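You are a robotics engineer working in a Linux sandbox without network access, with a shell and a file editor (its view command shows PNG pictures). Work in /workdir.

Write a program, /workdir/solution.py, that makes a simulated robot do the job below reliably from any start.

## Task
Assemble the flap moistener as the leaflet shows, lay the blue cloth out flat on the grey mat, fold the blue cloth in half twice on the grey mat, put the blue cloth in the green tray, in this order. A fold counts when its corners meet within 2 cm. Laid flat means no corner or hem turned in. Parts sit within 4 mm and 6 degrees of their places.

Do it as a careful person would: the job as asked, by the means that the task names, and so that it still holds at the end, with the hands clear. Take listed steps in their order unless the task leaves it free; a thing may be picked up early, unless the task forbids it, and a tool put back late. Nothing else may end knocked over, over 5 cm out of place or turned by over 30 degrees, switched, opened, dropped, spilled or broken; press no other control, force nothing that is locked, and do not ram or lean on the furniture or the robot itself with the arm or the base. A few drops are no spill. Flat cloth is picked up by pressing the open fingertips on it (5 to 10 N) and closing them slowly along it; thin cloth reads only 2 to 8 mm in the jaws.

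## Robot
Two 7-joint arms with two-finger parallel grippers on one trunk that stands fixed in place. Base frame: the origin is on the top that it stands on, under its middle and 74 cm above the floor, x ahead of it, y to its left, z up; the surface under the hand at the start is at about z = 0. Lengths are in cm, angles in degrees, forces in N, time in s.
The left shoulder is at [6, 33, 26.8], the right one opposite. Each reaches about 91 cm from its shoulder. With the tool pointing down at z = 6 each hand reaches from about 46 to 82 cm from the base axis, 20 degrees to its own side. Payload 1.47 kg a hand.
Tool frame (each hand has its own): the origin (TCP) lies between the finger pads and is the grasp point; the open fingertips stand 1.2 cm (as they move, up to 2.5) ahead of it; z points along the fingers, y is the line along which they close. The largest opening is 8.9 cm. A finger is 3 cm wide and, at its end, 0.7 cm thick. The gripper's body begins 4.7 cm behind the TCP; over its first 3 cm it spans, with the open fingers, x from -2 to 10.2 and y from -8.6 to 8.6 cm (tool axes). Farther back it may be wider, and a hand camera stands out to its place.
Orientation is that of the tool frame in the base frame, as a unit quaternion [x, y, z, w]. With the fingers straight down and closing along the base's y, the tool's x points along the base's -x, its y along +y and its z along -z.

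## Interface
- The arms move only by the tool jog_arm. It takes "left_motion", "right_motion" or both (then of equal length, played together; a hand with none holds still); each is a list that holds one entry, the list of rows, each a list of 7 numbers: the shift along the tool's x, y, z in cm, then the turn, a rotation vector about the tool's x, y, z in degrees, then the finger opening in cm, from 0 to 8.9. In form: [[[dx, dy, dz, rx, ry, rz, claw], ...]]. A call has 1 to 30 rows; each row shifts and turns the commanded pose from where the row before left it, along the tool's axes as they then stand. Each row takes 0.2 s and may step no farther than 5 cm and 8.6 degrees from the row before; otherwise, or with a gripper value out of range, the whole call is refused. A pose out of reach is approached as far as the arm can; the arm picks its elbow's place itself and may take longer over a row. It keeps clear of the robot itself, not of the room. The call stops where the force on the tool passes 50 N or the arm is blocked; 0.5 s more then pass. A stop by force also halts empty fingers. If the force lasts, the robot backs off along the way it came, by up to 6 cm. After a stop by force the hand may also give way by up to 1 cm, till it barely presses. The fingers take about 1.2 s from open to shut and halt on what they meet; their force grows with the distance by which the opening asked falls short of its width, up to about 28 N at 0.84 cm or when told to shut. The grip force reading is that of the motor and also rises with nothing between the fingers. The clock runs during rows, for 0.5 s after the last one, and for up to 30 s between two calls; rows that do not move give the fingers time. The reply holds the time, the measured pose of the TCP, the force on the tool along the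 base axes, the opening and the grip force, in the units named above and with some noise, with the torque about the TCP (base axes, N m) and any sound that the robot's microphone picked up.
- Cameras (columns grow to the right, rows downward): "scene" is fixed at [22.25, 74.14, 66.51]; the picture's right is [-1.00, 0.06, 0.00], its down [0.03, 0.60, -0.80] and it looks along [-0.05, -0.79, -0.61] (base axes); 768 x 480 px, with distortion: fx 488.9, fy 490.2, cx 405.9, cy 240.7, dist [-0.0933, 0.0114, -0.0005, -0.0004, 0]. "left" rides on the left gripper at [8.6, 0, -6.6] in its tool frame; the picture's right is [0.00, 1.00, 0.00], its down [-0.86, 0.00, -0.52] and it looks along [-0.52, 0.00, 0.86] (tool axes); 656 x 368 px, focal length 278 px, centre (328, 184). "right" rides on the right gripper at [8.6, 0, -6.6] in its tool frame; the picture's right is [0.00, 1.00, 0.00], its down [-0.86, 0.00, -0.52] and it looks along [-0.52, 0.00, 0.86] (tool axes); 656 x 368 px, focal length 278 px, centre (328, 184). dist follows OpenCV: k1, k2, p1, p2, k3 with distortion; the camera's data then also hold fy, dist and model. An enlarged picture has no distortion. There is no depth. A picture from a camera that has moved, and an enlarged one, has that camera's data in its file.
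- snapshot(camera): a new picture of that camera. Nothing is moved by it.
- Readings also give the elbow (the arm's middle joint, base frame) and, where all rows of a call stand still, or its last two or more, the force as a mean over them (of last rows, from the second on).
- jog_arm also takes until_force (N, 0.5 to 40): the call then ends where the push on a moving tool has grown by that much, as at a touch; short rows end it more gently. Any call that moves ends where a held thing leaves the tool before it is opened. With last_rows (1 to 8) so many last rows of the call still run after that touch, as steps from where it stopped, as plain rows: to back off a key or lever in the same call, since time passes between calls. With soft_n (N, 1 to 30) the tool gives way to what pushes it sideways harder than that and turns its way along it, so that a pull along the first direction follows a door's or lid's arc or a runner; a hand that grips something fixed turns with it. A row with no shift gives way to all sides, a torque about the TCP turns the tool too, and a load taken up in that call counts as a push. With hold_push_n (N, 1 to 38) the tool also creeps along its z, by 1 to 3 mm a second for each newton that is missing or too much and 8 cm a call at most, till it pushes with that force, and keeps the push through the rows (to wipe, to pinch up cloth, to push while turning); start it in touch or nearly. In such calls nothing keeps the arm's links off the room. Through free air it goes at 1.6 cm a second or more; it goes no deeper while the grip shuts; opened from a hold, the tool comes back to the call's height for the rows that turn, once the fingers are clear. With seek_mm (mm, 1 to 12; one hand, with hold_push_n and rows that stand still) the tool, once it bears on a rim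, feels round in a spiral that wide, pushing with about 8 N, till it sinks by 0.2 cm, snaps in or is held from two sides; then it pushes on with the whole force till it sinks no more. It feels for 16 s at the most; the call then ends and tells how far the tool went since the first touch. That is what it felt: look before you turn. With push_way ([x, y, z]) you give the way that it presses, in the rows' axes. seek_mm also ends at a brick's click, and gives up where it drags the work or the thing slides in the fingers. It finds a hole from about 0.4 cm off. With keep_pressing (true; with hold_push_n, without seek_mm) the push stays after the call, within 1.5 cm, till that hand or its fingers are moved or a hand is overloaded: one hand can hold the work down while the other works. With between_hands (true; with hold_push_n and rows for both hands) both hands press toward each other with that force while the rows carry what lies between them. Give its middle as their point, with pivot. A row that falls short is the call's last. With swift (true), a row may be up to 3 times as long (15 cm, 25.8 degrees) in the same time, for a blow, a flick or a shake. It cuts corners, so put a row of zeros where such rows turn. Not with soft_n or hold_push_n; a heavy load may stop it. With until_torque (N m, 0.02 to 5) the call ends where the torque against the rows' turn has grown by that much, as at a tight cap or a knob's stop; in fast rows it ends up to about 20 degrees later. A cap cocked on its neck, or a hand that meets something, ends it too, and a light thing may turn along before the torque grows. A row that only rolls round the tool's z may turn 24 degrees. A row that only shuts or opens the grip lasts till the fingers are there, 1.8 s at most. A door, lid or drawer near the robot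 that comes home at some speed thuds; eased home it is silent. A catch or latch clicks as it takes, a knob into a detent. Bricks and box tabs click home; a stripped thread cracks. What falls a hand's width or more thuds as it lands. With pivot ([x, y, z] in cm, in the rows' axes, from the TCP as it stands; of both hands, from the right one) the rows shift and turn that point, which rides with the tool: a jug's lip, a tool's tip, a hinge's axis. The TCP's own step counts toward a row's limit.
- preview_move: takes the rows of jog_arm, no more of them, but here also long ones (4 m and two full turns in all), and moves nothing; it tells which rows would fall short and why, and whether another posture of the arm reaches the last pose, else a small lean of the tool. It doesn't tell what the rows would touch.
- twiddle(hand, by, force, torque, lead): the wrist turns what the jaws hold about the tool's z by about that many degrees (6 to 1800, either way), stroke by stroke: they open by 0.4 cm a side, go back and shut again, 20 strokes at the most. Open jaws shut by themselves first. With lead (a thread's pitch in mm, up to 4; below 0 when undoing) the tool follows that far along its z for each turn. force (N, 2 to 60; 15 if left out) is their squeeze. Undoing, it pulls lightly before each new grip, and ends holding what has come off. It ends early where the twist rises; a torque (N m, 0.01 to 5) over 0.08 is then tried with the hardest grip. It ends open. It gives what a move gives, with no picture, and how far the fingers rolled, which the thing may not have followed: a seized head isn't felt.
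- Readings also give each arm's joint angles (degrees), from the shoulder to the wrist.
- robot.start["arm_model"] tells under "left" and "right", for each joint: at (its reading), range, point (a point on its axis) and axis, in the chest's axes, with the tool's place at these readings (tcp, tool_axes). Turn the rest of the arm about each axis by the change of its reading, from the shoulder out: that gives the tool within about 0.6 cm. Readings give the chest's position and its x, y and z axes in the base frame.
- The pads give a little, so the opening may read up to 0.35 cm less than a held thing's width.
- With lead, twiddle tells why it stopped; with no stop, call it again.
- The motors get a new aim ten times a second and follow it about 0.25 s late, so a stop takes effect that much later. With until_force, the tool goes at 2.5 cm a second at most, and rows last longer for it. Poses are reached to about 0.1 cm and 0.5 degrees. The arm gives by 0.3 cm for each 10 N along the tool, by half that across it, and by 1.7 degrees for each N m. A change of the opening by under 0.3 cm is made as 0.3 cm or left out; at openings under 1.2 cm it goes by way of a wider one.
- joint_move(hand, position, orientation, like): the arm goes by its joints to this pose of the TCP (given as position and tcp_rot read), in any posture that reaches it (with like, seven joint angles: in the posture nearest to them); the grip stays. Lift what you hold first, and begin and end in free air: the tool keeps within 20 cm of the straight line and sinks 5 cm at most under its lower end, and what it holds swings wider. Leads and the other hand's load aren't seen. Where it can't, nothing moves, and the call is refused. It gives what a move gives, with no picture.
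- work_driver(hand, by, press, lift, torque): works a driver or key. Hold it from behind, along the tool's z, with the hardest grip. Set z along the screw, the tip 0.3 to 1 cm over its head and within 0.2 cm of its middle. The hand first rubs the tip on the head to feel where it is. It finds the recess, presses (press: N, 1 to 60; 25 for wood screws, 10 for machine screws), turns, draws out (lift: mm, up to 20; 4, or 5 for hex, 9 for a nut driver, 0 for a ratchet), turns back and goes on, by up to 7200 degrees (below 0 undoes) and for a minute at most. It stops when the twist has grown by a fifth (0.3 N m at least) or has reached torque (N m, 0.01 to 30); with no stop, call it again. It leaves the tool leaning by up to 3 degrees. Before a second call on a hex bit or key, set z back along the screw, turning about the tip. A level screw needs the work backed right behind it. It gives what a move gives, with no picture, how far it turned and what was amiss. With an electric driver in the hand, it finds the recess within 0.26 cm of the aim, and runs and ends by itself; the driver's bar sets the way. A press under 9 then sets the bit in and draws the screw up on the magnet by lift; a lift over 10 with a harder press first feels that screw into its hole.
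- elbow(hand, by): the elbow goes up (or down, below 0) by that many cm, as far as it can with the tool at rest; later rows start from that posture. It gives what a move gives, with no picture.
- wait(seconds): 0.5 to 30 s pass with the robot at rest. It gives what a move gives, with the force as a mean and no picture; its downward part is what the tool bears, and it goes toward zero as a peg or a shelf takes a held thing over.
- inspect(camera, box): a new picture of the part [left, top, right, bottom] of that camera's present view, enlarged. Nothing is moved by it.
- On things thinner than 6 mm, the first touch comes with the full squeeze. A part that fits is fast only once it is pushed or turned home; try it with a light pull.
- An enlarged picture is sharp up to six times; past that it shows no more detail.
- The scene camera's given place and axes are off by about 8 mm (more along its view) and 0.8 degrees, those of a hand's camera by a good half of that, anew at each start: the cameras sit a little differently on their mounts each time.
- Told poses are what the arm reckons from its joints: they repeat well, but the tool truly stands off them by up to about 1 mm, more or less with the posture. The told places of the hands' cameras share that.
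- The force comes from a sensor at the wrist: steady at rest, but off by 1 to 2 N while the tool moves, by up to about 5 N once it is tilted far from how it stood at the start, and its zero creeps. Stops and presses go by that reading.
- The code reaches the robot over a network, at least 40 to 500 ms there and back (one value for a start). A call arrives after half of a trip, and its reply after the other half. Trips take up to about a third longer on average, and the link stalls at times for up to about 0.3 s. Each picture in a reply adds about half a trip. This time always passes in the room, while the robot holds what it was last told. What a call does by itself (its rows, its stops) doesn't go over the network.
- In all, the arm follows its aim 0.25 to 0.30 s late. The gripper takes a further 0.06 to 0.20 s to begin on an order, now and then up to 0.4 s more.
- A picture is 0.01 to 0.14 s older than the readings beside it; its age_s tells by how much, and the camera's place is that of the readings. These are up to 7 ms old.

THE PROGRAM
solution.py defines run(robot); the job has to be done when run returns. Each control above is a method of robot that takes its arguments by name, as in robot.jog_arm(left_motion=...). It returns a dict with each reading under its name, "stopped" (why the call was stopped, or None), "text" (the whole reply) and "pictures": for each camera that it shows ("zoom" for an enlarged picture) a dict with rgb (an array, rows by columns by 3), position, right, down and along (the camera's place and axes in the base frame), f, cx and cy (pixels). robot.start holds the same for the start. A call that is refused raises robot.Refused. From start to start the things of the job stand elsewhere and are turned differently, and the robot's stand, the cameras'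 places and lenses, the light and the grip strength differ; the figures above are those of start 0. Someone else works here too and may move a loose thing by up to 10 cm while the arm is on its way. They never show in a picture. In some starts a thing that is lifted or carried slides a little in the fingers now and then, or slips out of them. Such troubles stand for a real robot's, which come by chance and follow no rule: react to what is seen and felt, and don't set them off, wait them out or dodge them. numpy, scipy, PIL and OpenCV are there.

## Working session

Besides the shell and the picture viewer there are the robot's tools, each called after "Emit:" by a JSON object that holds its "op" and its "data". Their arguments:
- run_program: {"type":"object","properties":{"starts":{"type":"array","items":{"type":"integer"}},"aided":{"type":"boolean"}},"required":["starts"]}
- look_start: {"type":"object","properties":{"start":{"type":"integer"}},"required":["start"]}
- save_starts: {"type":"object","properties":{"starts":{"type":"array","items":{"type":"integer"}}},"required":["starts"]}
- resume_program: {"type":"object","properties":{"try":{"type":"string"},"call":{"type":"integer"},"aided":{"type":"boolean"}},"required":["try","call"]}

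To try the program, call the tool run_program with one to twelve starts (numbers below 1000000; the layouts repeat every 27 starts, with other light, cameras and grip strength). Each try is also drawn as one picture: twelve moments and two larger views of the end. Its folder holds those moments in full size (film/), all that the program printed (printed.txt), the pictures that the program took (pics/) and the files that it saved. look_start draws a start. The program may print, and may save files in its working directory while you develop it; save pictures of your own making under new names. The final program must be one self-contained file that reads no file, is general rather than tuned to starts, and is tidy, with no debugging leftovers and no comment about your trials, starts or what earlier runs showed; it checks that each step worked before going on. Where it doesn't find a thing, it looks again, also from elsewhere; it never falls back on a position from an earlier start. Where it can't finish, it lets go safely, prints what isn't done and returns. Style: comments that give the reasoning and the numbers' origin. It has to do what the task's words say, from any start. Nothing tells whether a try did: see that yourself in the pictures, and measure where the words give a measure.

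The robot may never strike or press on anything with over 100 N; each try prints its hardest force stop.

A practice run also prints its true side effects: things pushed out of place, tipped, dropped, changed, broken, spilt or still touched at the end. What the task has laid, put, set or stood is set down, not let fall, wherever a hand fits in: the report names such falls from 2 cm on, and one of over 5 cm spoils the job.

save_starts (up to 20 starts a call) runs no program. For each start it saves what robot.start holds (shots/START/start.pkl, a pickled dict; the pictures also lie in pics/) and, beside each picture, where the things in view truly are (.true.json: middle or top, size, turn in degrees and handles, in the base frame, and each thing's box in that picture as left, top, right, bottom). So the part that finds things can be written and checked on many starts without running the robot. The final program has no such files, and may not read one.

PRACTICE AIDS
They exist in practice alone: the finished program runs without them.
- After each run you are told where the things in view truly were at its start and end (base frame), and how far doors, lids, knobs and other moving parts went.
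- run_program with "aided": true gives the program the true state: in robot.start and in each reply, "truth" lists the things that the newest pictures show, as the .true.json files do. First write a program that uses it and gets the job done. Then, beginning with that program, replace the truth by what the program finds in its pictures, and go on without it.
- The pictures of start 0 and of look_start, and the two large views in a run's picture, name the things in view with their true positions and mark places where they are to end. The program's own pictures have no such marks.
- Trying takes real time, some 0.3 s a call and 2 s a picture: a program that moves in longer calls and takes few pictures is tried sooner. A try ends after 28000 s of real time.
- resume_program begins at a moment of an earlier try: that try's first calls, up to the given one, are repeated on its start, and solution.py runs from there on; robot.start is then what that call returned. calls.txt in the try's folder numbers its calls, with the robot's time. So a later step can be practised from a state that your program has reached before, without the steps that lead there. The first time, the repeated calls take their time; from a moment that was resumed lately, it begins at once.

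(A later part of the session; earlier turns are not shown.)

View /workdir/view/a.png

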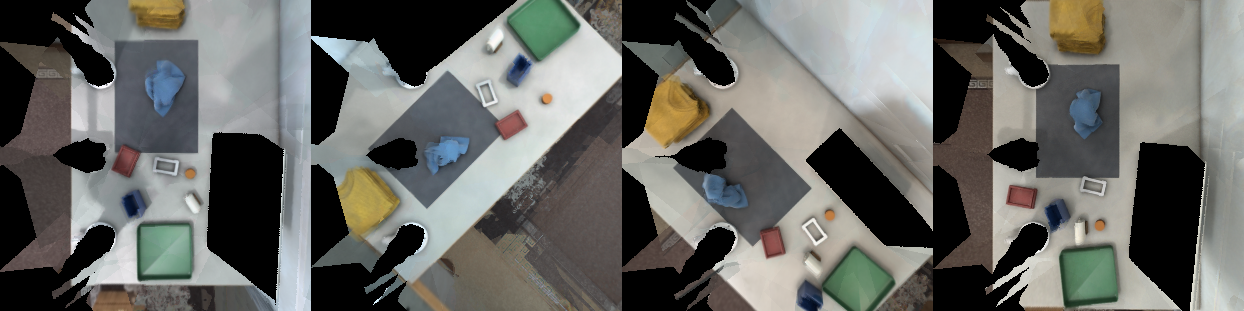

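```bash
cd /workdir; wc -l src/*.py dev/*.py; cat src/a_head.py src/b_arm.py
```

```text
  119 src/a_head.py
  142 src/b_arm.py
  289 src/c_robot.py
  146 src/d_camera.py
  181 src/e_room.py
   43 src/f_cloth_see.py
   74 src/g_pair.py
    1 dev/capdef.py
   22 dev/capfit.py
   35 dev/caps.py
   14 dev/chk.py
   10 dev/chk2.py
    7 dev/chk3.py
   49 dev/devlib.py
   38 dev/exp1.py
   66 dev/exp2.py
   29 dev/exp3.py
   59 dev/exp4.py
   78 dev/exp5.py
   61 dev/exp5lib.py
   21 dev/exp6.py
   11 dev/exp7.py
   59 dev/exp7lib.py
   11 dev/exp8.py
   33 dev/expcommon.py
   12 dev/firsts.py
   17 dev/geo.py
   10 dev/hangs.py
   88 dev/lib0.py
   15 dev/mont.py
    5 dev/sheet.py
   19 dev/t_room.py
   11 dev/t_room2.py
    1 dev/tail.py
   38 dev/tops.py
 1814 total
"""Assemble the flap moistener, lay the blue cloth flat, fold it twice and put it in the tray.

Lengths are in cm, angles in degrees and forces in N, all in the robot's base frame.
"""
import itertools

import cv2
import numpy as np
from scipy import ndimage, optimize
from scipy.spatial.transform import Rotation

UP = np.array([0.0, 0.0, 1.0])
HANDS = ("left", "right")


class Trouble(Exception):
    """A step did not go as planned; the caller looks again and tries anew, or gives up."""


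# ---------------------------------------------------------------------------------------------
# Small geometry
# ---------------------------------------------------------------------------------------------

def unit(v):
    v = np.asarray(v, float)
    return v / max(np.linalg.norm(v), 1e-9)


def dist(a, b):
    return float(np.linalg.norm(np.asarray(a, float) - np.asarray(b, float)))


def wrap(angle, period=360.0):
    return (angle + period / 2) % period - period / 2


def heading(v):
    return float(np.degrees(np.arctan2(v[1], v[0])))


def way(angle):
    """The level unit vector with this heading."""
    return np.array([np.cos(np.radians(angle)), np.sin(np.radians(angle))])


def at(xy, z):
    return np.array([xy[0], xy[1], z], float)


def turn(axis, angle):
    """The matrix of a turn about a unit axis."""
    x, y, z = axis
    k = np.array([[0, -z, y], [z, 0, -x], [-y, x, 0]])
    angle = np.radians(angle)
    return np.eye(3) + np.sin(angle) * k + (1 - np.cos(angle)) * k @ k


def rotvec(matrix):
    return Rotation.from_matrix(matrix).as_rotvec(degrees=True)


def from_rotvec(vector):
    return Rotation.from_rotvec(vector, degrees=True).as_matrix()


def hand_down(side, pitch=0.0, roll=0.0):
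    """Tool axes with the fingers down and the hand's camera standing out toward heading `side`.

    A positive pitch swings the fingertips toward the camera's side, a positive roll swings
    them toward the tool's -y.
    """
    flip = np.diag([1.0, -1.0, -1.0])
    return turn(UP, side) @ flip @ turn((0, 1, 0), pitch) @ turn((1, 0, 0), roll)


def side_of(r):
    """The heading toward which the camera of a hand with these axes stands out."""
    return heading(r[:2, 0] + np.array([-r[1, 1], r[0, 1]]))


class Box:
    """An upright box that the arms keep away from."""

    def __init__(self, xy, yaw, length, width, top, bottom=0.0):
        self.centre = at(xy, (top + bottom) / 2)
        self.axes = turn(UP, yaw)
        self.half = np.array([length, width, top - bottom]) / 2

    def distance(self, points):
        d = np.abs((points - self.centre) @ self.axes) - self.half
        return np.linalg.norm(np.maximum(d, 0), axis=1) + np.minimum(d.max(axis=1), 0)

    def corners(self):
        signs = np.array(list(itertools.product((-1, 1), repeat=3)))
        return self.centre + (signs * self.half) @ self.axes.T


class Wall:
    """The half space beyond an upright plane."""

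    def __init__(self, xy, normal):
        self.xy, self.normal = np.asarray(xy, float), unit(normal)

    def distance(self, points):
        return (self.xy - points[:, :2]) @ self.normal


class Board(Box):
    """A box whose front (its own -y side) leans back from the foot: the leaflet on its stand."""

    LEAN = 29.6      # measured on the leaflet's print

    def distance(self, points):
        local = (points - self.centre) @ self.axes + self.half
        front = local[:, 2] * np.sin(np.radians(self.LEAN)) - local[:, 1] * np.cos(
            np.radians(self.LEAN))
        return np.maximum(super().distance(points), front)


# ---------------------------------------------------------------------------------------------
# The arms: kinematics, clearance and paths
# ---------------------------------------------------------------------------------------------

FULL_OPEN = 8.9
CAMERA_AT = np.array([8.6, 0.0, -6.6])     # the hand's camera in tool axes, from the data sheet
CAMERA_LEAN = 31.2                         # it looks this far across the tool's z

# Capsules (link, from, to, radius) round the right arm stretched upward, from the foot of its
# first axis, fitted to its outline in the scene camera. The left arm is its mirror image.
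LINK_SHAPES = [
    (0, (0, 0, 2), (0, 0, 16), 5.4), (1, (0, 0, 16), (0, 0, 27), 5.0),
    (2, (0, 0, 27), (0, 6.5, 27), 4.8), (2, (0, 6.5, 27), (0, 6.5, 37), 4.6),
    (2, (0, 6.5, 37), (0, 0, 41), 4.6), (3, (0, 0, 41), (0, 0, 50), 4.6),
    (3, (0, 0, 50), (5, 0, 56), 4.6), (4, (5, 0, 56), (5, -8, 56), 4.6),
    (4, (5, -8, 56), (-2.5, -7, 65), 4.4), (4, (-2.5, -7, 65), (-2.5, 0, 68), 4.4),
    (5, (-2.5, 0, 68), (-2.5, 0, 76), 4.2), (5, (-2.5, 0, 76), (-2.5, -6, 84), 3.2),
    (5, (-2.5, -6, 84), (-2.5, -6, 90), 3.4), (6, (-2.5, -2, 90), (-2.5, 2, 90), 4.2),
    (6, (-2.5, 0, 90), (-10, 0, 90), 4.2), (6, (-10, 0, 90), (-10, 0, 101), 4.2)]
# The camera mast between the arms: its foot, its bracket and its pole, measured likewise.
MAST_SHAPES = [((0, 0, 0), (0, 0, 6), 6.0), ((-8, 0, 11.5), (3.5, 0, 11.5), 3.8),
               ((-1, 0, 14), (-18, 0, 80), 2.6)]


def beads(a, b, radius):
    """A capsule as a row of spheres (x, y, z, radius)."""
    count = int(np.ceil(dist(a, b) / radius)) + 1
    return np.c_[np.linspace(a, b, count), np.full(count, radius)]


def gap(a, b):
    """The least distance between two sets of spheres."""
    d = np.linalg.norm(a[:, None, :3] - b[None, :, :3], axis=2)
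    return float((d - a[:, None, 3] - b[None, :, 3]).min())


MAST = np.vstack([beads(*shape) for shape in MAST_SHAPES])


def tip_lead(opening):
    """How far the fingertips stand ahead of the TCP.

    The fingers ride on 5.5 cm links: 1.2 cm when open, 2.5 cm at most, as touching the top
    confirms.
    """
    return 5.5 * np.sqrt(1 - ((opening - 1.807) / 11) ** 2) - 3.004


def hand_shape(opening):
    """Spheres round the gripper in tool axes: the fingers, and the rest with the camera."""
    tip, half = tip_lead(opening), opening / 2
    fingers = [(x, s * (half + out), tip - back, out) for s in (-1, 1) for x in (-1.1, 0, 1.1)
               for back, out in ((0.35, 0.35), (1.4, 0.4), (2.8, 0.6))]
    rest = [(0, s * (half + out), z, r) for s in (-1, 1)
            for out, z, r in ((1.2, tip - 5.0, 1.7), (2.3, -6.5, 1.9))]
    rest += [(0, -2, -9.5, 3.8), (0, 2, -9.5, 3.8), (0, 0, -13, 4.0), (-4.5, 0, -10, 2.6),
             (8.4, 0, -6.9, 2.2), (5.5, 0, -9.5, 1.6)]
    return np.array(fingers), np.array(rest)


class Arm:
    """One arm's model and its present state."""

    def __init__(self, name, start):
        self.name = name
        model, chest = start["arm_model"][name], np.array(start["chest position"])
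        self.limits = np.array(model["range"])
        # Refer the told model to the posture with all joints at zero.
        self.points = np.array(model["point"]) + chest
        self.axes = np.array([unit(a) for a in model["axis"]])
        self.tcp = np.array(model["tcp"]) + chest
        self.tool = Rotation.from_matrix(np.array(model["tool_axes"]).T).as_matrix()
        self.tcp, self.tool, self.points, self.axes, _ = self.chain(-np.array(model["at"]))
        self.base = self.points[0, :2]
        self.mirror = np.sign(self.axes[0, 2])
        foot, flip = at(self.base, 0), np.array([1, self.mirror, 1])
        shapes = [(link, beads(foot + flip * a, foot + flip * b, r))
                  for link, a, b, r in LINK_SHAPES]
        self.link_of = np.concatenate([np.full(len(s), link) for link, s in shapes])
        self.shape = np.vstack([s for _, s in shapes])
        self.mount = np.zeros(6)
        self.busy = False
        self.read(start)
        self.aim_p, self.aim_r, self.claw = self.p, self.r, FULL_OPEN

    def read(self, reply):
        name = self.name
        self.p = np.array(reply[name + "_position"])
        self.r = Rotation.from_quat(reply[name + "_tcp_rot"]).as_matrix()
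        self.q = np.array(reply[name + "_joint angles"])
        self.force = np.array(reply[name + "_wrist_force"])
        self.opening = reply[name + "_opening"]

    def tips(self):
        return self.p + self.r[:, 2] * tip_lead(self.opening)

    def chain(self, q):
        """The tool's pose, the joints' points and axes, and each link's motion from zero."""
        r, t, points, axes, links = np.eye(3), np.zeros(3), [], [], []
        for point, axis, angle in zip(self.points, self.axes, q):
            links.append((r, t))
            points.append(r @ point + t)
            axes.append(r @ axis)
            r = r @ turn(axis, angle)
            t = points[-1] - r @ point
        return r @ self.tcp + t, r @ self.tool, np.array(points), np.array(axes), links

    def follow(self, p, r, q):
        """Joint angles near q for this pose, with joint 3 (the elbow's swing) kept; or None."""
        q, free = np.array(q, float), [0, 1, 3, 4, 5, 6]
        for _ in range(40):
            now_p, now_r, points, axes, _ = self.chain(q)
            miss = np.r_[(p - now_p) / 30, np.radians(rotvec(r @ now_r.T))]
            if np.abs(miss).max() < 2e-3:
                inside = (q > self.limits[:, 0] + 3) & (q < self.limits[:, 1] - 3)
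                return q if inside.all() else None
            jac = np.r_[np.cross(axes, now_p - points).T / 30, axes.T][:, free]
            step = jac.T @ np.linalg.solve(jac @ jac.T + 1e-3 * np.eye(6), miss)
            q[free] += np.degrees(step * min(1, 0.5 / np.abs(step).max()))
        return None

    def posture(self, p, r, swing=0.0):
        """The elbow-up posture for this pose, or None. Joint 7 is 0 with the camera outward."""
        wrist = p - 24.7 * r[:, 2]
        outward = heading(wrist[:2] - self.base)
        q = [self.mirror * outward - swing, 0, swing, 110, 0, 70,
             np.clip(self.mirror * wrap(outward - side_of(r)), -165, 165)]
        return self.follow(np.asarray(p, float), r, q)

    def spheres(self, q, opening):
        """The links, the gripper's body and the fingers as spheres in the base frame."""
        p, r, _, _, links = self.chain(q)
        arm = self.shape.copy()
        for index, (link_r, link_t) in enumerate(links):
            own = self.link_of == index
            arm[own, :3] = arm[own, :3] @ link_r.T + link_t
        fingers, body = hand_shape(opening)
        for part in (fingers, body):
            part[:, :3] = part[:, :3] @ r.T + p
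        return arm, body, fingers
```

```bash
cd /workdir; cat src/c_robot.py
```

```text
class Rig:
    """Both arms, with what is known of the things round them."""

    def __init__(self, robot):
        self.robot = robot
        self.arms = {name: Arm(name, robot.start) for name in HANDS}
        self.obstacles = {}

    def other(self, arm):
        return self.arms["left" if arm.name == "right" else "right"]

    # ---- clearance ----

    def clearance(self, arm, q, opening, skip=(), other=None, load=None):
        """The least gap of the arm in posture q to the room, the mast, itself and `other`.

        `other` holds the other arm's spheres and `load` those of a held thing, in tool axes.
        Gaps to the robot count 1 cm less, as its own guard keeps about that margin.
        """
        if q is None:
            return -99.0
        links, body, fingers = arm.spheres(q, opening)
        hand = np.vstack([body, fingers])
        if load is not None:
            p, r = arm.chain(q)[:2]
            hand = np.vstack([hand, np.c_[load[:, :3] @ r.T + p, load[:, 3]]])
        moving = np.vstack([links[arm.link_of >= 2], hand])
        least = min(gap(moving, MAST), gap(hand, links[arm.link_of <= 3]),
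                    gap(links[arm.link_of == 6], links[arm.link_of <= 2]) + 1.0) - 1.0
        if other is not None:
            least = min(least, gap(moving, other) - 1.0)
        least = min(least, float((body[:, 2] - body[:, 3]).min()) + 1.0)
        for name, thing in self.obstacles.items():
            if name not in skip:
                least = min(least, float((thing.distance(moving[:, :3]) - moving[:, 3]).min()))
        return least

    def bulk(self, arm, q=None, opening=None):
        """All of an arm's spheres, as it stands or in posture q."""
        return np.vstack(arm.spheres(arm.q if q is None else q,
                                     arm.claw if opening is None else opening))

    def best_posture(self, arm, p, r, opening, skip=(), other=None, enough=2.5):
        """(clearance, posture) for a pose; the elbow swings aside only where that gains room."""
        best = (-99.0, None)
        for swing in (0, 30, -30):
            q = arm.posture(p, r, swing)
            room = self.clearance(arm, q, opening, skip, other) - (0.7 if swing else 0)
            if room > best[0]:
                best = (room, q)
            if room >= enough or (q is None and swing == 0):
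                break
        return best

    # ---- calls ----

    def take(self, reply):
        for arm in self.arms.values():
            arm.read(reply)
        return reply

    def jog(self, paths, **options):
        """Lead one or both hands through {arm: [(position, axes, opening), ...]}.

        Returns why the robot stopped, or None; raises Trouble where an arm fell short.
        """
        count = max(len(path) for path in paths.values())
        for first in range(0, count, 30):
            motions = {}
            for arm, path in paths.items():
                rows = []
                for index in range(first, min(first + 30, count)):
                    p, r, claw = path[min(index, len(path) - 1)]
                    rows.append([*(arm.aim_r.T @ (p - arm.aim_p)).tolist(),
                                 *rotvec(arm.aim_r.T @ r).tolist(), float(claw)])
                    arm.aim_p, arm.aim_r, arm.claw = p, r, claw
                motions[arm.name + "_motion"] = [rows]
            reply = self.take(self.robot.jog_arm(**motions, **options))
            short = "out of reach" in reply["text"]
            for arm in paths:
                astray = dist(arm.aim_p, arm.p) > 0.7
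                if short or astray or reply["stopped"] or "hold_push_n" in options:
                    arm.aim_p, arm.aim_r = arm.p, arm.r
            if reply["stopped"]:
                return reply["stopped"]
            if short and any(dist(arm.p, path[min(first + 29, len(path) - 1)][0]) > 0.7
                             for arm, path in paths.items()):
                raise Trouble("an arm cannot reach its aim")
        return None

    @staticmethod
    def line(start, end, step=4.0, count=None):
        """Poses along the straight way between two (position, axes, opening)."""
        (p0, r0, c0), (p1, r1, c1) = start, end
        swing = rotvec(r0.T @ r1)
        count = count or int(max(1, np.ceil(dist(p0, p1) / step),
                                 np.ceil(np.linalg.norm(swing) / 8.0)))
        return [(p0 + (np.asarray(p1) - p0) * s, r0 @ from_rotvec(swing * s), c0 + (c1 - c0) * s)
                for s in np.arange(1, count + 1) / count]

    def move(self, arm, p=None, r=None, claw=None, step=4.0, **options):
        """Go straight to a pose; what is left out stays as it is."""
        claw = arm.claw if claw is None else claw
        end = (arm.aim_p if p is None else np.asarray(p, float),
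               arm.aim_r if r is None else r, claw)
        return self.jog({arm: self.line((arm.aim_p, arm.aim_r, claw), end, step)}, **options)

    def move_both(self, stations, step=3.0, **options):
        """Lead hands in step through stations, each {arm: (position, axes, opening)}."""
        now = {arm: (arm.aim_p, arm.aim_r, arm.claw) for arm in stations[0]}
        paths = {arm: [] for arm in now}
        for station in stations:
            count = max(len(self.line(now[arm], station[arm], step)) for arm in now)
            for arm in now:
                paths[arm] += self.line(now[arm], station[arm], count=count)
            now = station
        return self.jog(paths, **options)

    def settle(self, arm, p, r, within=0.03):
        """Trim the pose until the joints report it: a plain move may end 1 mm and 0.5 deg off."""
        for _ in range(3):
            if dist(arm.p, p) < within and np.linalg.norm(rotvec(arm.r.T @ r)) < 0.3:
                break
            arm.aim_p, arm.aim_r = arm.p, arm.r
            self.move(arm, p, r)

    def repose(self, arm, q):
        """Bring the arm into posture q by its joints."""
        p, r = arm.chain(q)[:2]
        try:
            self.take(self.robot.joint_move(
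                hand=arm.name, position=p.tolist(), like=q.tolist(),
                orientation=Rotation.from_matrix(r).as_quat().tolist()))
        except self.robot.Refused as refusal:
            raise Trouble(f"the {arm.name} arm cannot change its posture: {refusal}") from None
        arm.aim_p, arm.aim_r = (p, r) if dist(p, arm.p) < 0.5 else (arm.p, arm.r)

    # ---- ways through the room ----

    def sweep(self, arm, q0, q1):
        """Postures from q0 to q1, so close together that each is one row from the last."""
        count = 1
        while True:
            qs = np.linspace(q0, q1, count + 1)
            poses = [arm.chain(q)[:2] for q in qs]
            worst = max(max(dist(a[0], b[0]) / 4.2, np.linalg.norm(rotvec(a[1].T @ b[1])) / 7.8)
                        for a, b in zip(poses, poses[1:]))
            if worst <= 1:
                return list(qs[1:])
            count = max(count + 1, int(count * worst))

    def climb(self, arm, q, height):
        """Postures that take the tool straight up from q to this height, or None."""
        p, r = arm.chain(q)[:2]
        qs = [q]
        if height > p[2] + 0.2:
            for z in np.linspace(p[2], height, int(np.ceil((height - p[2]) / 4)) + 1)[1:]:
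                qs.append(arm.follow(at(p, z), r, qs[-1]))
                if qs[-1] is None:
                    return None
        return qs

    def route(self, arm, goal, opening, other, skip=(), load=None):
        """Postures of the lowest safe way, up, across by the joints and down; or None."""
        def room(q):
            return self.clearance(arm, q, opening, skip, other, load)

        start = arm.follow(arm.aim_p, arm.aim_r, arm.q)
        start = arm.q if start is None else start
        # Close to its ends the way may be as tight as they are.
        at_start, at_goal = min(room(start) - 0.5, 2.0), min(room(goal) - 0.5, 2.0)
        low = min(arm.p[2], arm.chain(goal)[0][2])
        best = (-1.5, None)
        for height in [low] + [h for h in (9, 13, 18, 24, 31, 38, 45) if h > low + 1]:
            rise, fall = self.climb(arm, start, height), self.climb(arm, goal, height)
            if rise is None or fall is None:
                continue
            upright = min(min(map(room, rise)) - at_start, min(map(room, fall)) - at_goal)
            for across in self.crossings(arm, rise[-1], fall[-1]):
                if min(arm.chain(q)[0][2] for q in across) < min(height - 1.0, 14):
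                    continue
                spare = min(upright, min(map(room, across)) - max(min(at_start, at_goal), 1.0))
                if spare > best[0]:
                    best = (spare, rise[1:] + across + fall[-2::-1])
                if spare >= 0:
                    return best[1]
        return best[1]

    def crossings(self, arm, q0, q1):
        """Ways between two postures: direct, then bowed outward round the mast or the base."""
        yield self.sweep(arm, q0, q1)
        middle = (q0 + q1) / 2
        p, r = arm.chain(middle)[:2]
        for shift in (at(unit(p[:2] - arm.base) * 12, 0), np.array([12.0, 0, 0])):
            via = arm.follow(p + shift, r, middle)
            if via is not None:
                yield self.sweep(arm, q0, via) + self.sweep(arm, via, q1)

    def fixed_bulk(self, arm):
        """The spheres of an arm that others must go round: an idle arm makes way but its base."""
        return self.bulk(arm) if arm.busy else arm.shape[arm.link_of <= 1]

    def make_way(self, arm, spheres):
        """Swing an idle arm aside, unless it is well clear of these spheres already."""
        def moving(q):
            return self.bulk(arm, q)[np.count_nonzero(arm.link_of <= 2):]

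        if arm.busy or gap(moving(arm.q), spheres) > 4:
            return
        other, parks = self.bulk(self.other(arm)), []
        for bearing, radius in itertools.product(range(-135, 136, 15), (30, 40)):
            pose = at(arm.base + radius * way(bearing), 36), hand_down(bearing)
            q = arm.posture(*pose)
            if self.clearance(arm, q, FULL_OPEN, (), other) > 3:
                aside = min(gap(moving(q), spheres), 12)
                parks.append((aside - np.abs(q - arm.q)[:4].max() / 25, q, pose))
        for _, q, pose in sorted(parks, key=lambda park: -park[0])[:6]:
            postures = self.route(arm, q, arm.opening, other)
            if postures is not None:
                return self.drive(arm, postures, (*pose, arm.claw))
        raise Trouble(f"the {arm.name} arm cannot make way")

    def travel(self, arm, p, r, claw=None, skip=(), load=None, also_clear=None):
        """Take the hand to a pose anywhere, round the known obstacles and the other arm."""
        claw = arm.claw if claw is None else claw
        p, widest, other = np.asarray(p, float), max(claw, arm.opening), self.other(arm)
        goal = self.best_posture(arm, p, r, claw, skip, self.fixed_bulk(other))[1]
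        postures = None if goal is None else self.route(
            arm, goal, widest, self.fixed_bulk(other), skip, load)
        if postures is not None and not other.busy:
            swept = [self.bulk(arm, q, widest) for q in postures[::-2]]
            self.make_way(other, np.vstack(swept + ([] if also_clear is None else [also_clear])))
            postures = self.route(arm, goal, widest, self.bulk(other), skip, load)
        if postures is None:
            raise Trouble(f"the {arm.name} arm has no free way to {np.round(p)}")
        self.drive(arm, postures, (p, r, claw))

    def drive(self, arm, postures, end):
        path = [(*arm.chain(q)[:2], end[2]) for q in postures[:-1]] + [end]
        path = [pose for a, b in zip([(arm.aim_p, arm.aim_r, end[2])] + path, path)
                for pose in self.line(a, b, 4.8)]
        stopped = self.jog({arm: path})
        if stopped:
            raise Trouble(stopped)
        # The robot picks the elbow's place itself; bring it back where it has wandered.
        if abs(arm.q[2] - postures[-1][2]) > 28 and arm.p[2] > 8:
            self.repose(arm, postures[-1])

    # ---- looking ----

    def look(self, arm, box=None):
        """A view from this hand's camera, enlarged if a box of pixels is given."""
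        if box is None:
            picture = self.robot.snapshot(camera=arm.name)["pictures"][arm.name]
        else:
            picture = self.robot.inspect(camera=arm.name, box=box)["pictures"]["zoom"]
        own = arm.spheres(arm.q, arm.opening)[0][arm.link_of <= 4]
        view = View(picture, arm, np.vstack([MAST, own, self.bulk(self.other(arm))]))
        if "leaflet" in self.obstacles:
            hide_leaflet(view, self.obstacles["leaflet"])
        return view

    def look_down(self, points, distance, arms=None, not_from=None):
        """Take an idle hand to where its camera shows these points well, and return its view."""
        middle, options = np.mean(points, axis=0), []
        for arm in arms or [arm for arm in self.arms.values() if not arm.busy]:
            other = self.fixed_bulk(self.other(arm))
            for side, tilt in itertools.product(range(0, 360, 30), (5, 18, 31)):
                r = hand_down(side, CAMERA_LEAN - tilt)
                eye = middle - distance * (r @ turn((0, 1, 0), -CAMERA_LEAN))[:, 2]
                p = eye - r @ CAMERA_AT
                q = arm.posture(p, r)
                room = self.clearance(arm, q, FULL_OPEN, (), other)
                if room < 1.5 or (not_from is not None and dist(eye, not_from) < distance / 4):
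                    continue
                sight = np.vstack([beads(eye + (x - eye) * 0.3, x + UP * 2, 1.5) for x in points])
                robot = np.vstack([MAST, other, self.bulk(arm, q)[:np.sum(arm.link_of <= 4)]])
                score = (min(room, 3) + min(gap(sight, robot), 0) - tilt / 20
                         - np.abs(q - arm.q).max() / 80 - max(abs(q[6]) - 110, 0) / 30)
                options.append((score, arm, p, r, sight))
        for _, arm, p, r, sight in sorted(options, key=lambda option: -option[0])[:4]:
            try:
                self.travel(arm, p, r, FULL_OPEN, also_clear=sight)
                return self.look(arm)
            except Trouble:
                continue
        raise Trouble(f"no hand gets a view of {np.round(middle)}")
```

```bash
cd /workdir; cat src/d_camera.py src/e_room.py
```

```text
# ---------------------------------------------------------------------------------------------
# Pictures
# ---------------------------------------------------------------------------------------------

class View:
    """A picture from a hand's camera.

    `mount` is the camera's error on its mount (a shift and a turn, in its own axes). All views
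    of one camera share that array, so that calibrating it corrects them all.
    """

    def __init__(self, picture, arm, robot_spheres):
        self.rgb = np.asarray(picture["rgb"])
        self.hand, self.mount = arm.name, arm.mount
        self.told_p = np.array(picture["position"], float)
        told = np.array([picture["right"], picture["down"], picture["along"]], float).T
        self.told_r = Rotation.from_matrix(told).as_matrix()
        self.focal = float(picture["f"])
        self.middle = np.array([picture["cx"], picture["cy"]], float) - 0.5
        self.size = np.array(self.rgb.shape[1::-1])
        # Ratios of brightness and colour hold in any light, so all work is done on logarithms.
        self.log = np.log(cv2.GaussianBlur(self.rgb.astype(np.float32), (0, 0), 0.6) + 12)
        self.free = np.ones(self.rgb.shape[:2], np.uint8)
        for side in (-1, 1):
            half, tip = arm.opening / 2, tip_lead(arm.opening)
            finger = [(x, side * (half + y), tip - back) for x in (-1.7, 1.7) for y, back in
                      ((-0.2, -0.2), (0.9, -0.2), (2.0, 3.0), (4.2, 5.5), (-0.6, 5.5))]
            self.hide(np.array(finger) @ arm.r.T + arm.p)
        p, r = self.pose()
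        for *centre, radius in robot_spheres:
            if (centre - p) @ r[:, 2] > radius + 4:
                self.hide(centre + (radius + 0.6) * BALL)

    def hide(self, points):
        """Mark the outline of these points as showing nothing of the top."""
        pixels = np.clip(self.project(points), -3000, 3000)
        cv2.fillConvexPoly(self.free, cv2.convexHull(np.int32(pixels)), 0)

    def pose(self, mount=None):
        mount = self.mount if mount is None else mount
        return self.told_p + self.told_r @ mount[:3], self.told_r @ from_rotvec(mount[3:])

    def project(self, points, mount=None):
        """Pixels of points in the base frame; far outside the picture for those behind it."""
        p, r = self.pose(mount)
        local = (np.asarray(points, float) - p) @ r
        return local[..., :2] / np.maximum(local[..., 2:], 1e-3) * self.focal + self.middle

    def rays(self, pixels):
        flat = (np.asarray(pixels, float) - self.middle) / self.focal
        return np.concatenate([flat, np.ones_like(flat[..., :1])], axis=-1) @ self.pose()[1].T

    def on_level(self, pixels, z):
        """Where the rays through these pixels meet the level z."""
        p, rays = self.pose()[0], self.rays(pixels)
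        return p + rays * ((z - p[2]) / np.minimum(rays[..., 2:], -1e-3))

    def sample(self, picture, pixels):
        pixels = np.clip(pixels, -9, 9000).astype(np.float32)
        return cv2.remap(picture, pixels[..., 0], pixels[..., 1], cv2.INTER_LINEAR)

    def shows(self, pixels):
        """Whether these pixels lie in the picture, with nothing of the robot before them."""
        u, v = np.moveaxis(np.clip(np.rint(pixels), -1, self.size).astype(int), -1, 0)
        inside = (u > 0) & (v > 0) & (u < self.size[0] - 1) & (v < self.size[1] - 1)
        return inside & (self.free[v * inside, u * inside] > 0)


BALL = np.array([unit(d) for d in itertools.product((-1, 0, 1), repeat=3) if any(d)])


class Chart:
    """A level grid over a square of the top, on which pictures are laid together."""

    def __init__(self, centre, half, step):
        marks = np.arange(-half, half + step / 2, step)
        self.xy = np.stack(np.meshgrid(centre[0] + marks, centre[1] + marks), axis=-1)
        self.step = step

    def lay(self, view, picture, z):
        """A picture's values on the level z, NaN where the view does not show it."""
        pixels = view.project(np.dstack([self.xy, np.full(self.xy.shape[:2], z)]))
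        values = view.sample(picture, pixels)
        values[~view.shows(pixels)] = np.nan
        return values

    def merge(self, views, cue, z):
        """The median over the views of cue(view): what stands off the level z drops out."""
        layers = np.sort([self.lay(view, cue(view), z) for view in views], axis=0)
        count = np.isfinite(layers).sum(axis=0, keepdims=True)
        low, high = (np.take_along_axis(layers, np.maximum(count - k, 0) // 2, 0) for k in (1, 0))
        return ((low + high) / 2)[0]

    def stamp(self, points, weights):
        """A kernel that sums a chart's values at these offsets with these weights."""
        cells = np.rint(np.asarray(points)[:, :2] / self.step).astype(int)
        reach = np.abs(cells).max()
        kernel = np.zeros((2 * reach + 1, 2 * reach + 1), np.float32)
        np.add.at(kernel, (cells[:, 1] + reach, cells[:, 0] + reach), weights)
        return kernel

    def peak(self, scores):
        index = np.unravel_index(np.argmax(scores), scores.shape)
        return float(scores[index]), self.xy[index]


def gather(chart_values, kernel):
    return cv2.filter2D(np.nan_to_num(chart_values).astype(np.float32), -1, kernel,
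                        borderType=cv2.BORDER_CONSTANT)


def rectangle(length, width, z, step, margin=0.0):
    """Points along the sides of a rectangle, and the outward normals there."""
    points, normals = [], []
    for normal, out, span in (((1, 0), length, width), ((0, 1), width, length)):
        along = np.arange(0, span / 2 - margin, step)
        for sign, s in itertools.product((1, -1), np.r_[-along[:0:-1], along]):
            n = sign * np.array([*normal, 0.0])
            points.append(n * out / 2 + np.cross(UP, n) * s + UP * z)
            normals.append(n)
    return np.array(points), np.array(normals)


def placed(points, pose):
    """Points of a thing's own frame in the base frame; a pose is (x, y, yaw)."""
    return points @ turn(UP, pose[2]).T + at(pose, 0)


def across_edges(view, points, tangents, reach):
    """(pixels, normals, offsets, slopes) of the colours across the edges through these points."""
    pixels = view.project(points)
    along = view.project(points + 0.05 * tangents) - pixels
    normals = along[:, ::-1] * (-1, 1) / np.maximum(np.hypot(*along.T), 1e-9)[:, None]
    offsets = np.arange(-reach - 1, reach + 1.25, 0.5)
    colours = view.sample(view.log, pixels[:, None] + offsets[None, :, None] * normals[:, None])
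    return pixels, normals, offsets[2:-2], colours[:, 4:] - colours[:, :-4]


def strongest(offsets, strength):
    """The offset of each row's peak, between the samples, and the peak's height."""
    rows, index = np.arange(len(strength)), np.argmax(strength[:, 1:-1], axis=1) + 1
    a, b, c = (strength[rows, index + k] for k in (-1, 0, 1))
    shift = np.clip((a - c) / np.minimum(2 * (a - 2 * b + c), -1e-6), -0.5, 0.5)
    return offsets[index] + 0.5 * shift, b


# ---------------------------------------------------------------------------------------------
# The room: mat, camera calibration, leaflet and wall
# ---------------------------------------------------------------------------------------------

MAT_SIZE = (46.0, 34.0)
WALL_FROM_MAT = 48.5         # the wall runs along the mat, this far from its middle
LEAFLET_SIZE = (42.0, 19.3, 26.5)


def brightness(view):
    return view.log.mean(axis=2)


def find_mat(views):
    """(x, y, yaw) of the dark rectangle on the light top, or None."""
    chart = Chart((22, 0), 60, 0.5)
    light = chart.merge(views, lambda v: brightness(v) - np.percentile(brightness(v), 75), 0)
    dark = np.clip(-light, 0.2, 0.6) - 0.4
    rim, normals = rectangle(*MAT_SIZE, 0, 0.5)
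    points = np.vstack([rim - normals * 1.2, rim + normals * 1.2])
    weights = np.repeat([2.5, -2.5], len(rim)) / len(rim)
    score, xy, yaw = max(((*chart.peak(gather(dark, chart.stamp(placed(points, (0, 0, yaw)),
                                                                weights))), yaw)
                          for yaw in range(0, 180, 3)), key=lambda found: found[0])
    return np.array([*xy, yaw]) if score > 0.5 else None


def calibrate(views, mat):
    """Fit the mat's pose and both cameras' mounts to the mat's edges in all the views.

    Returns the mat's pose and, for each hand, how far its camera's mount is still in doubt (cm).
    """
    rim, normals = rectangle(*MAT_SIZE, 0.05, 0.7, margin=1.0)
    tangents = np.cross(UP, normals)
    mounts = {view.hand: view.mount for view in views}
    slot = {hand: slice(3 + 6 * k, 9 + 6 * k) for k, hand in enumerate(mounts)}
    state = np.concatenate([mat, *mounts.values()])
    for reach in (14, 7, 3, 2):
        seen = []
        for view in views:
            pixels, across, offsets, slopes = across_edges(
                view, placed(rim, state), placed(tangents, (0, 0, state[2])), reach)
            # Seen from above, the normals in the picture point out of the mat: dark to light.
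            shift, height = strongest(offsets, slopes.min(axis=2))
            good = view.shows(pixels) & (height > 0.2)
            seen.append((view, good, (pixels + shift[:, None] * across)[good], across[good]))

        def misses(state):
            points = placed(rim, state)
            edges = [((view.project(points[good], state[slot[view.hand]]) - found) * across).sum(1)
                     for view, good, found, across in seen]
            return np.concatenate(edges + [state[3:] * 0.5])

        fit = optimize.least_squares(misses, state, loss="cauchy", f_scale=reach / 5)
        state = fit.x
        for hand, mount in mounts.items():
            mount[:] = state[slot[hand]]
    spread = np.sqrt(np.diag(np.linalg.inv(fit.jac.T @ fit.jac)))
    return state[:3], {hand: float(spread[slot[hand]][:3].max()) for hand in mounts}


def raised_points(views):
    """Points of printed things above the top, from features matched between the views."""
    sift, matcher = cv2.SIFT_create(), cv2.BFMatcher()
    features = [sift.detectAndCompute(cv2.cvtColor(v.rgb, cv2.COLOR_RGB2GRAY), v.free)
                for v in views]
    points = []
    for (a, (keys_a, marks_a)), (b, (keys_b, marks_b)) in itertools.combinations(
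            zip(views, features), 2):
        eye_a, eye_b = a.pose()[0], b.pose()[0]
        if dist(eye_a, eye_b) < 6 or min(len(keys_a), len(keys_b)) < 2:
            continue
        for best, second in matcher.knnMatch(marks_a, marks_b, k=2):
            if best.distance < 0.75 * second.distance:
                ray_a = a.rays(keys_a[best.queryIdx].pt)
                ray_b = b.rays(keys_b[best.trainIdx].pt)
                s, t = np.linalg.lstsq(np.c_[ray_a, -ray_b], eye_b - eye_a, rcond=None)[0]
                if min(s, t) > 12 and dist(eye_a + s * ray_a, eye_b + t * ray_b) < 0.25:
                    points.append(eye_a + s * ray_a)
    points = np.reshape(points, (-1, 3))
    return points[(points[:, 2] > 2) & (points[:, 2] < LEAFLET_SIZE[2] + 1)]


def find_leaflet(views):
    """The leaflet as an obstacle, from the leaning plane on which its print lies; or None."""
    points = raised_points(views)
    points, best = points[points[:, 2] > 5], (20, None, None)
    for yaw in range(360):
        foot = points[:, :2] @ way(yaw + 90) - points[:, 2] * np.tan(np.radians(Board.LEAN))
        near = np.abs(foot[:, None] - foot[None, ::4]) < 0.5
        on = near[:, np.argmax(near.sum(axis=0))] if near.size else []
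        if np.sum(on) > best[0]:
            best = (np.sum(on), yaw, (points[on, :2] @ way(yaw), np.median(foot[on])))
    if best[1] is None:
        return None
    (along, foot), (length, depth, height) = best[2], LEAFLET_SIZE
    # Whatever was not seen of its length may lie at either end.
    first, last = np.percentile(along, [1, 99])
    length += max(length - (last - first), 0)
    centre = way(best[1]) * (first + last) / 2 + way(best[1] + 90) * (foot + depth / 2)
    return Board(centre, best[1], length, depth, height)


def hide_leaflet(view, leaflet):
    """Blank the leaflet in a view: its drawings have the colours of the things themselves."""
    corners = leaflet.corners()
    corners[1::4] += leaflet.axes[:, 1] * LEAFLET_SIZE[2] * np.tan(np.radians(Board.LEAN))
    corners[3::4] = corners[1::4]
    eye, axes = view.pose()
    edges = np.vstack([np.linspace(a, b, 20) for a, b in itertools.combinations(corners, 2)])
    ahead = edges[(edges - eye) @ axes[:, 2] > 5]
    if len(ahead) > 2:
        view.hide(ahead)


def patch(views, cue, level, z, least_area):
    """The box round the largest patch of the top where a cue passes a level, or None."""
    chart = Chart((28, 0), 72, 0.5)
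    mask = np.nan_to_num(chart.merge(views, cue, z)) > level
    labels, count = ndimage.label(ndimage.binary_opening(mask, iterations=2))
    sizes = np.bincount(labels.ravel())[1:] * chart.step ** 2
    if count == 0 or sizes.max() < least_area:
        return None
    xy, size, yaw = cv2.minAreaRect(np.float32(chart.xy[labels == np.argmax(sizes) + 1]))
    return Box(xy, yaw, size[0] + 1, size[1] + 1, 2 * z)


def tint(view, red, green, blue):
    """A mix of the colours' logarithms, less that of the light top, whose tint is the light's."""
    mix = view.log @ np.float32([red, green, blue])
    light = brightness(view)
    plain = (light > np.percentile(light, 50)) & (np.ptp(view.log, axis=2) < 0.25)
    return mix - (np.median(mix[plain]) if plain.any() else 0.0)


def yellowness(view):
    return np.minimum(tint(view, 0, 1, -1), 1.2 - 2 * tint(view, 1, -1, 0))


def greenness(view):
    return np.minimum(tint(view, -1, 1, 0), tint(view, 0, 1, -1))


def survey_pose(arm, pitch, spin):
    """A pose high over the top and in front of the mast, where nothing can stand."""
    r = hand_down(-15, pitch) @ turn(UP, -spin)
    p = np.array([30.0, 16.0, 66.0]) + 24.7 * r[:, 2]
    mirror = np.diag([1, -arm.mirror, 1])
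    return mirror @ p, mirror @ r @ mirror, FULL_OPEN


def survey(rig):
    """Look all round, calibrate the cameras and note the room. Returns the mat and the views."""
    arms, views = list(rig.arms.values()), []
    rig.move_both([{arm: (at(arm.p, max(arm.p[2], 37)), arm.r, FULL_OPEN) for arm in arms}], 4.5)
    homes = {arm: arm.posture(*survey_pose(arm, 12, 0)[:2]) for arm in arms}
    for arm in sorted(arms, key=lambda a: -gap(rig.bulk(a, homes[a]), rig.bulk(rig.other(a)))):
        rig.repose(arm, homes[arm])
    for turns in (((12, 0), (12, 80), (30, 60), (42, 0), (30, -60), (12, -80)),
                  ((0, -40), (25, -100), (25, 0), (0, 40), (25, 110))):
        for pitch, spin in turns:
            rig.move_both([{arm: survey_pose(arm, pitch, spin) for arm in arms}], 4.5)
            views += [rig.look(arm) for arm in arms]
        mat = find_mat(views)
        if mat is not None:
            mat, doubt = calibrate(views, mat)
            leaflet = find_leaflet(views)
            if leaflet is not None and max(doubt.values()) < 0.25:
                break
    else:
        raise Trouble("the mat or the leaflet is not to be seen")
    back = way(mat[2] + 90) * np.sign(way(mat[2] + 90) @ leaflet.axes[:2, 1])
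    rig.obstacles.update(leaflet=leaflet, wall=Wall(mat[:2] + back * WALL_FROM_MAT, back))
    for view in views:
        hide_leaflet(view, leaflet)
    shirts = patch(views, yellowness, 0.5, 3.5, 80)
    if shirts is not None:
        rig.obstacles["shirts"] = shirts
    return mat, views
```

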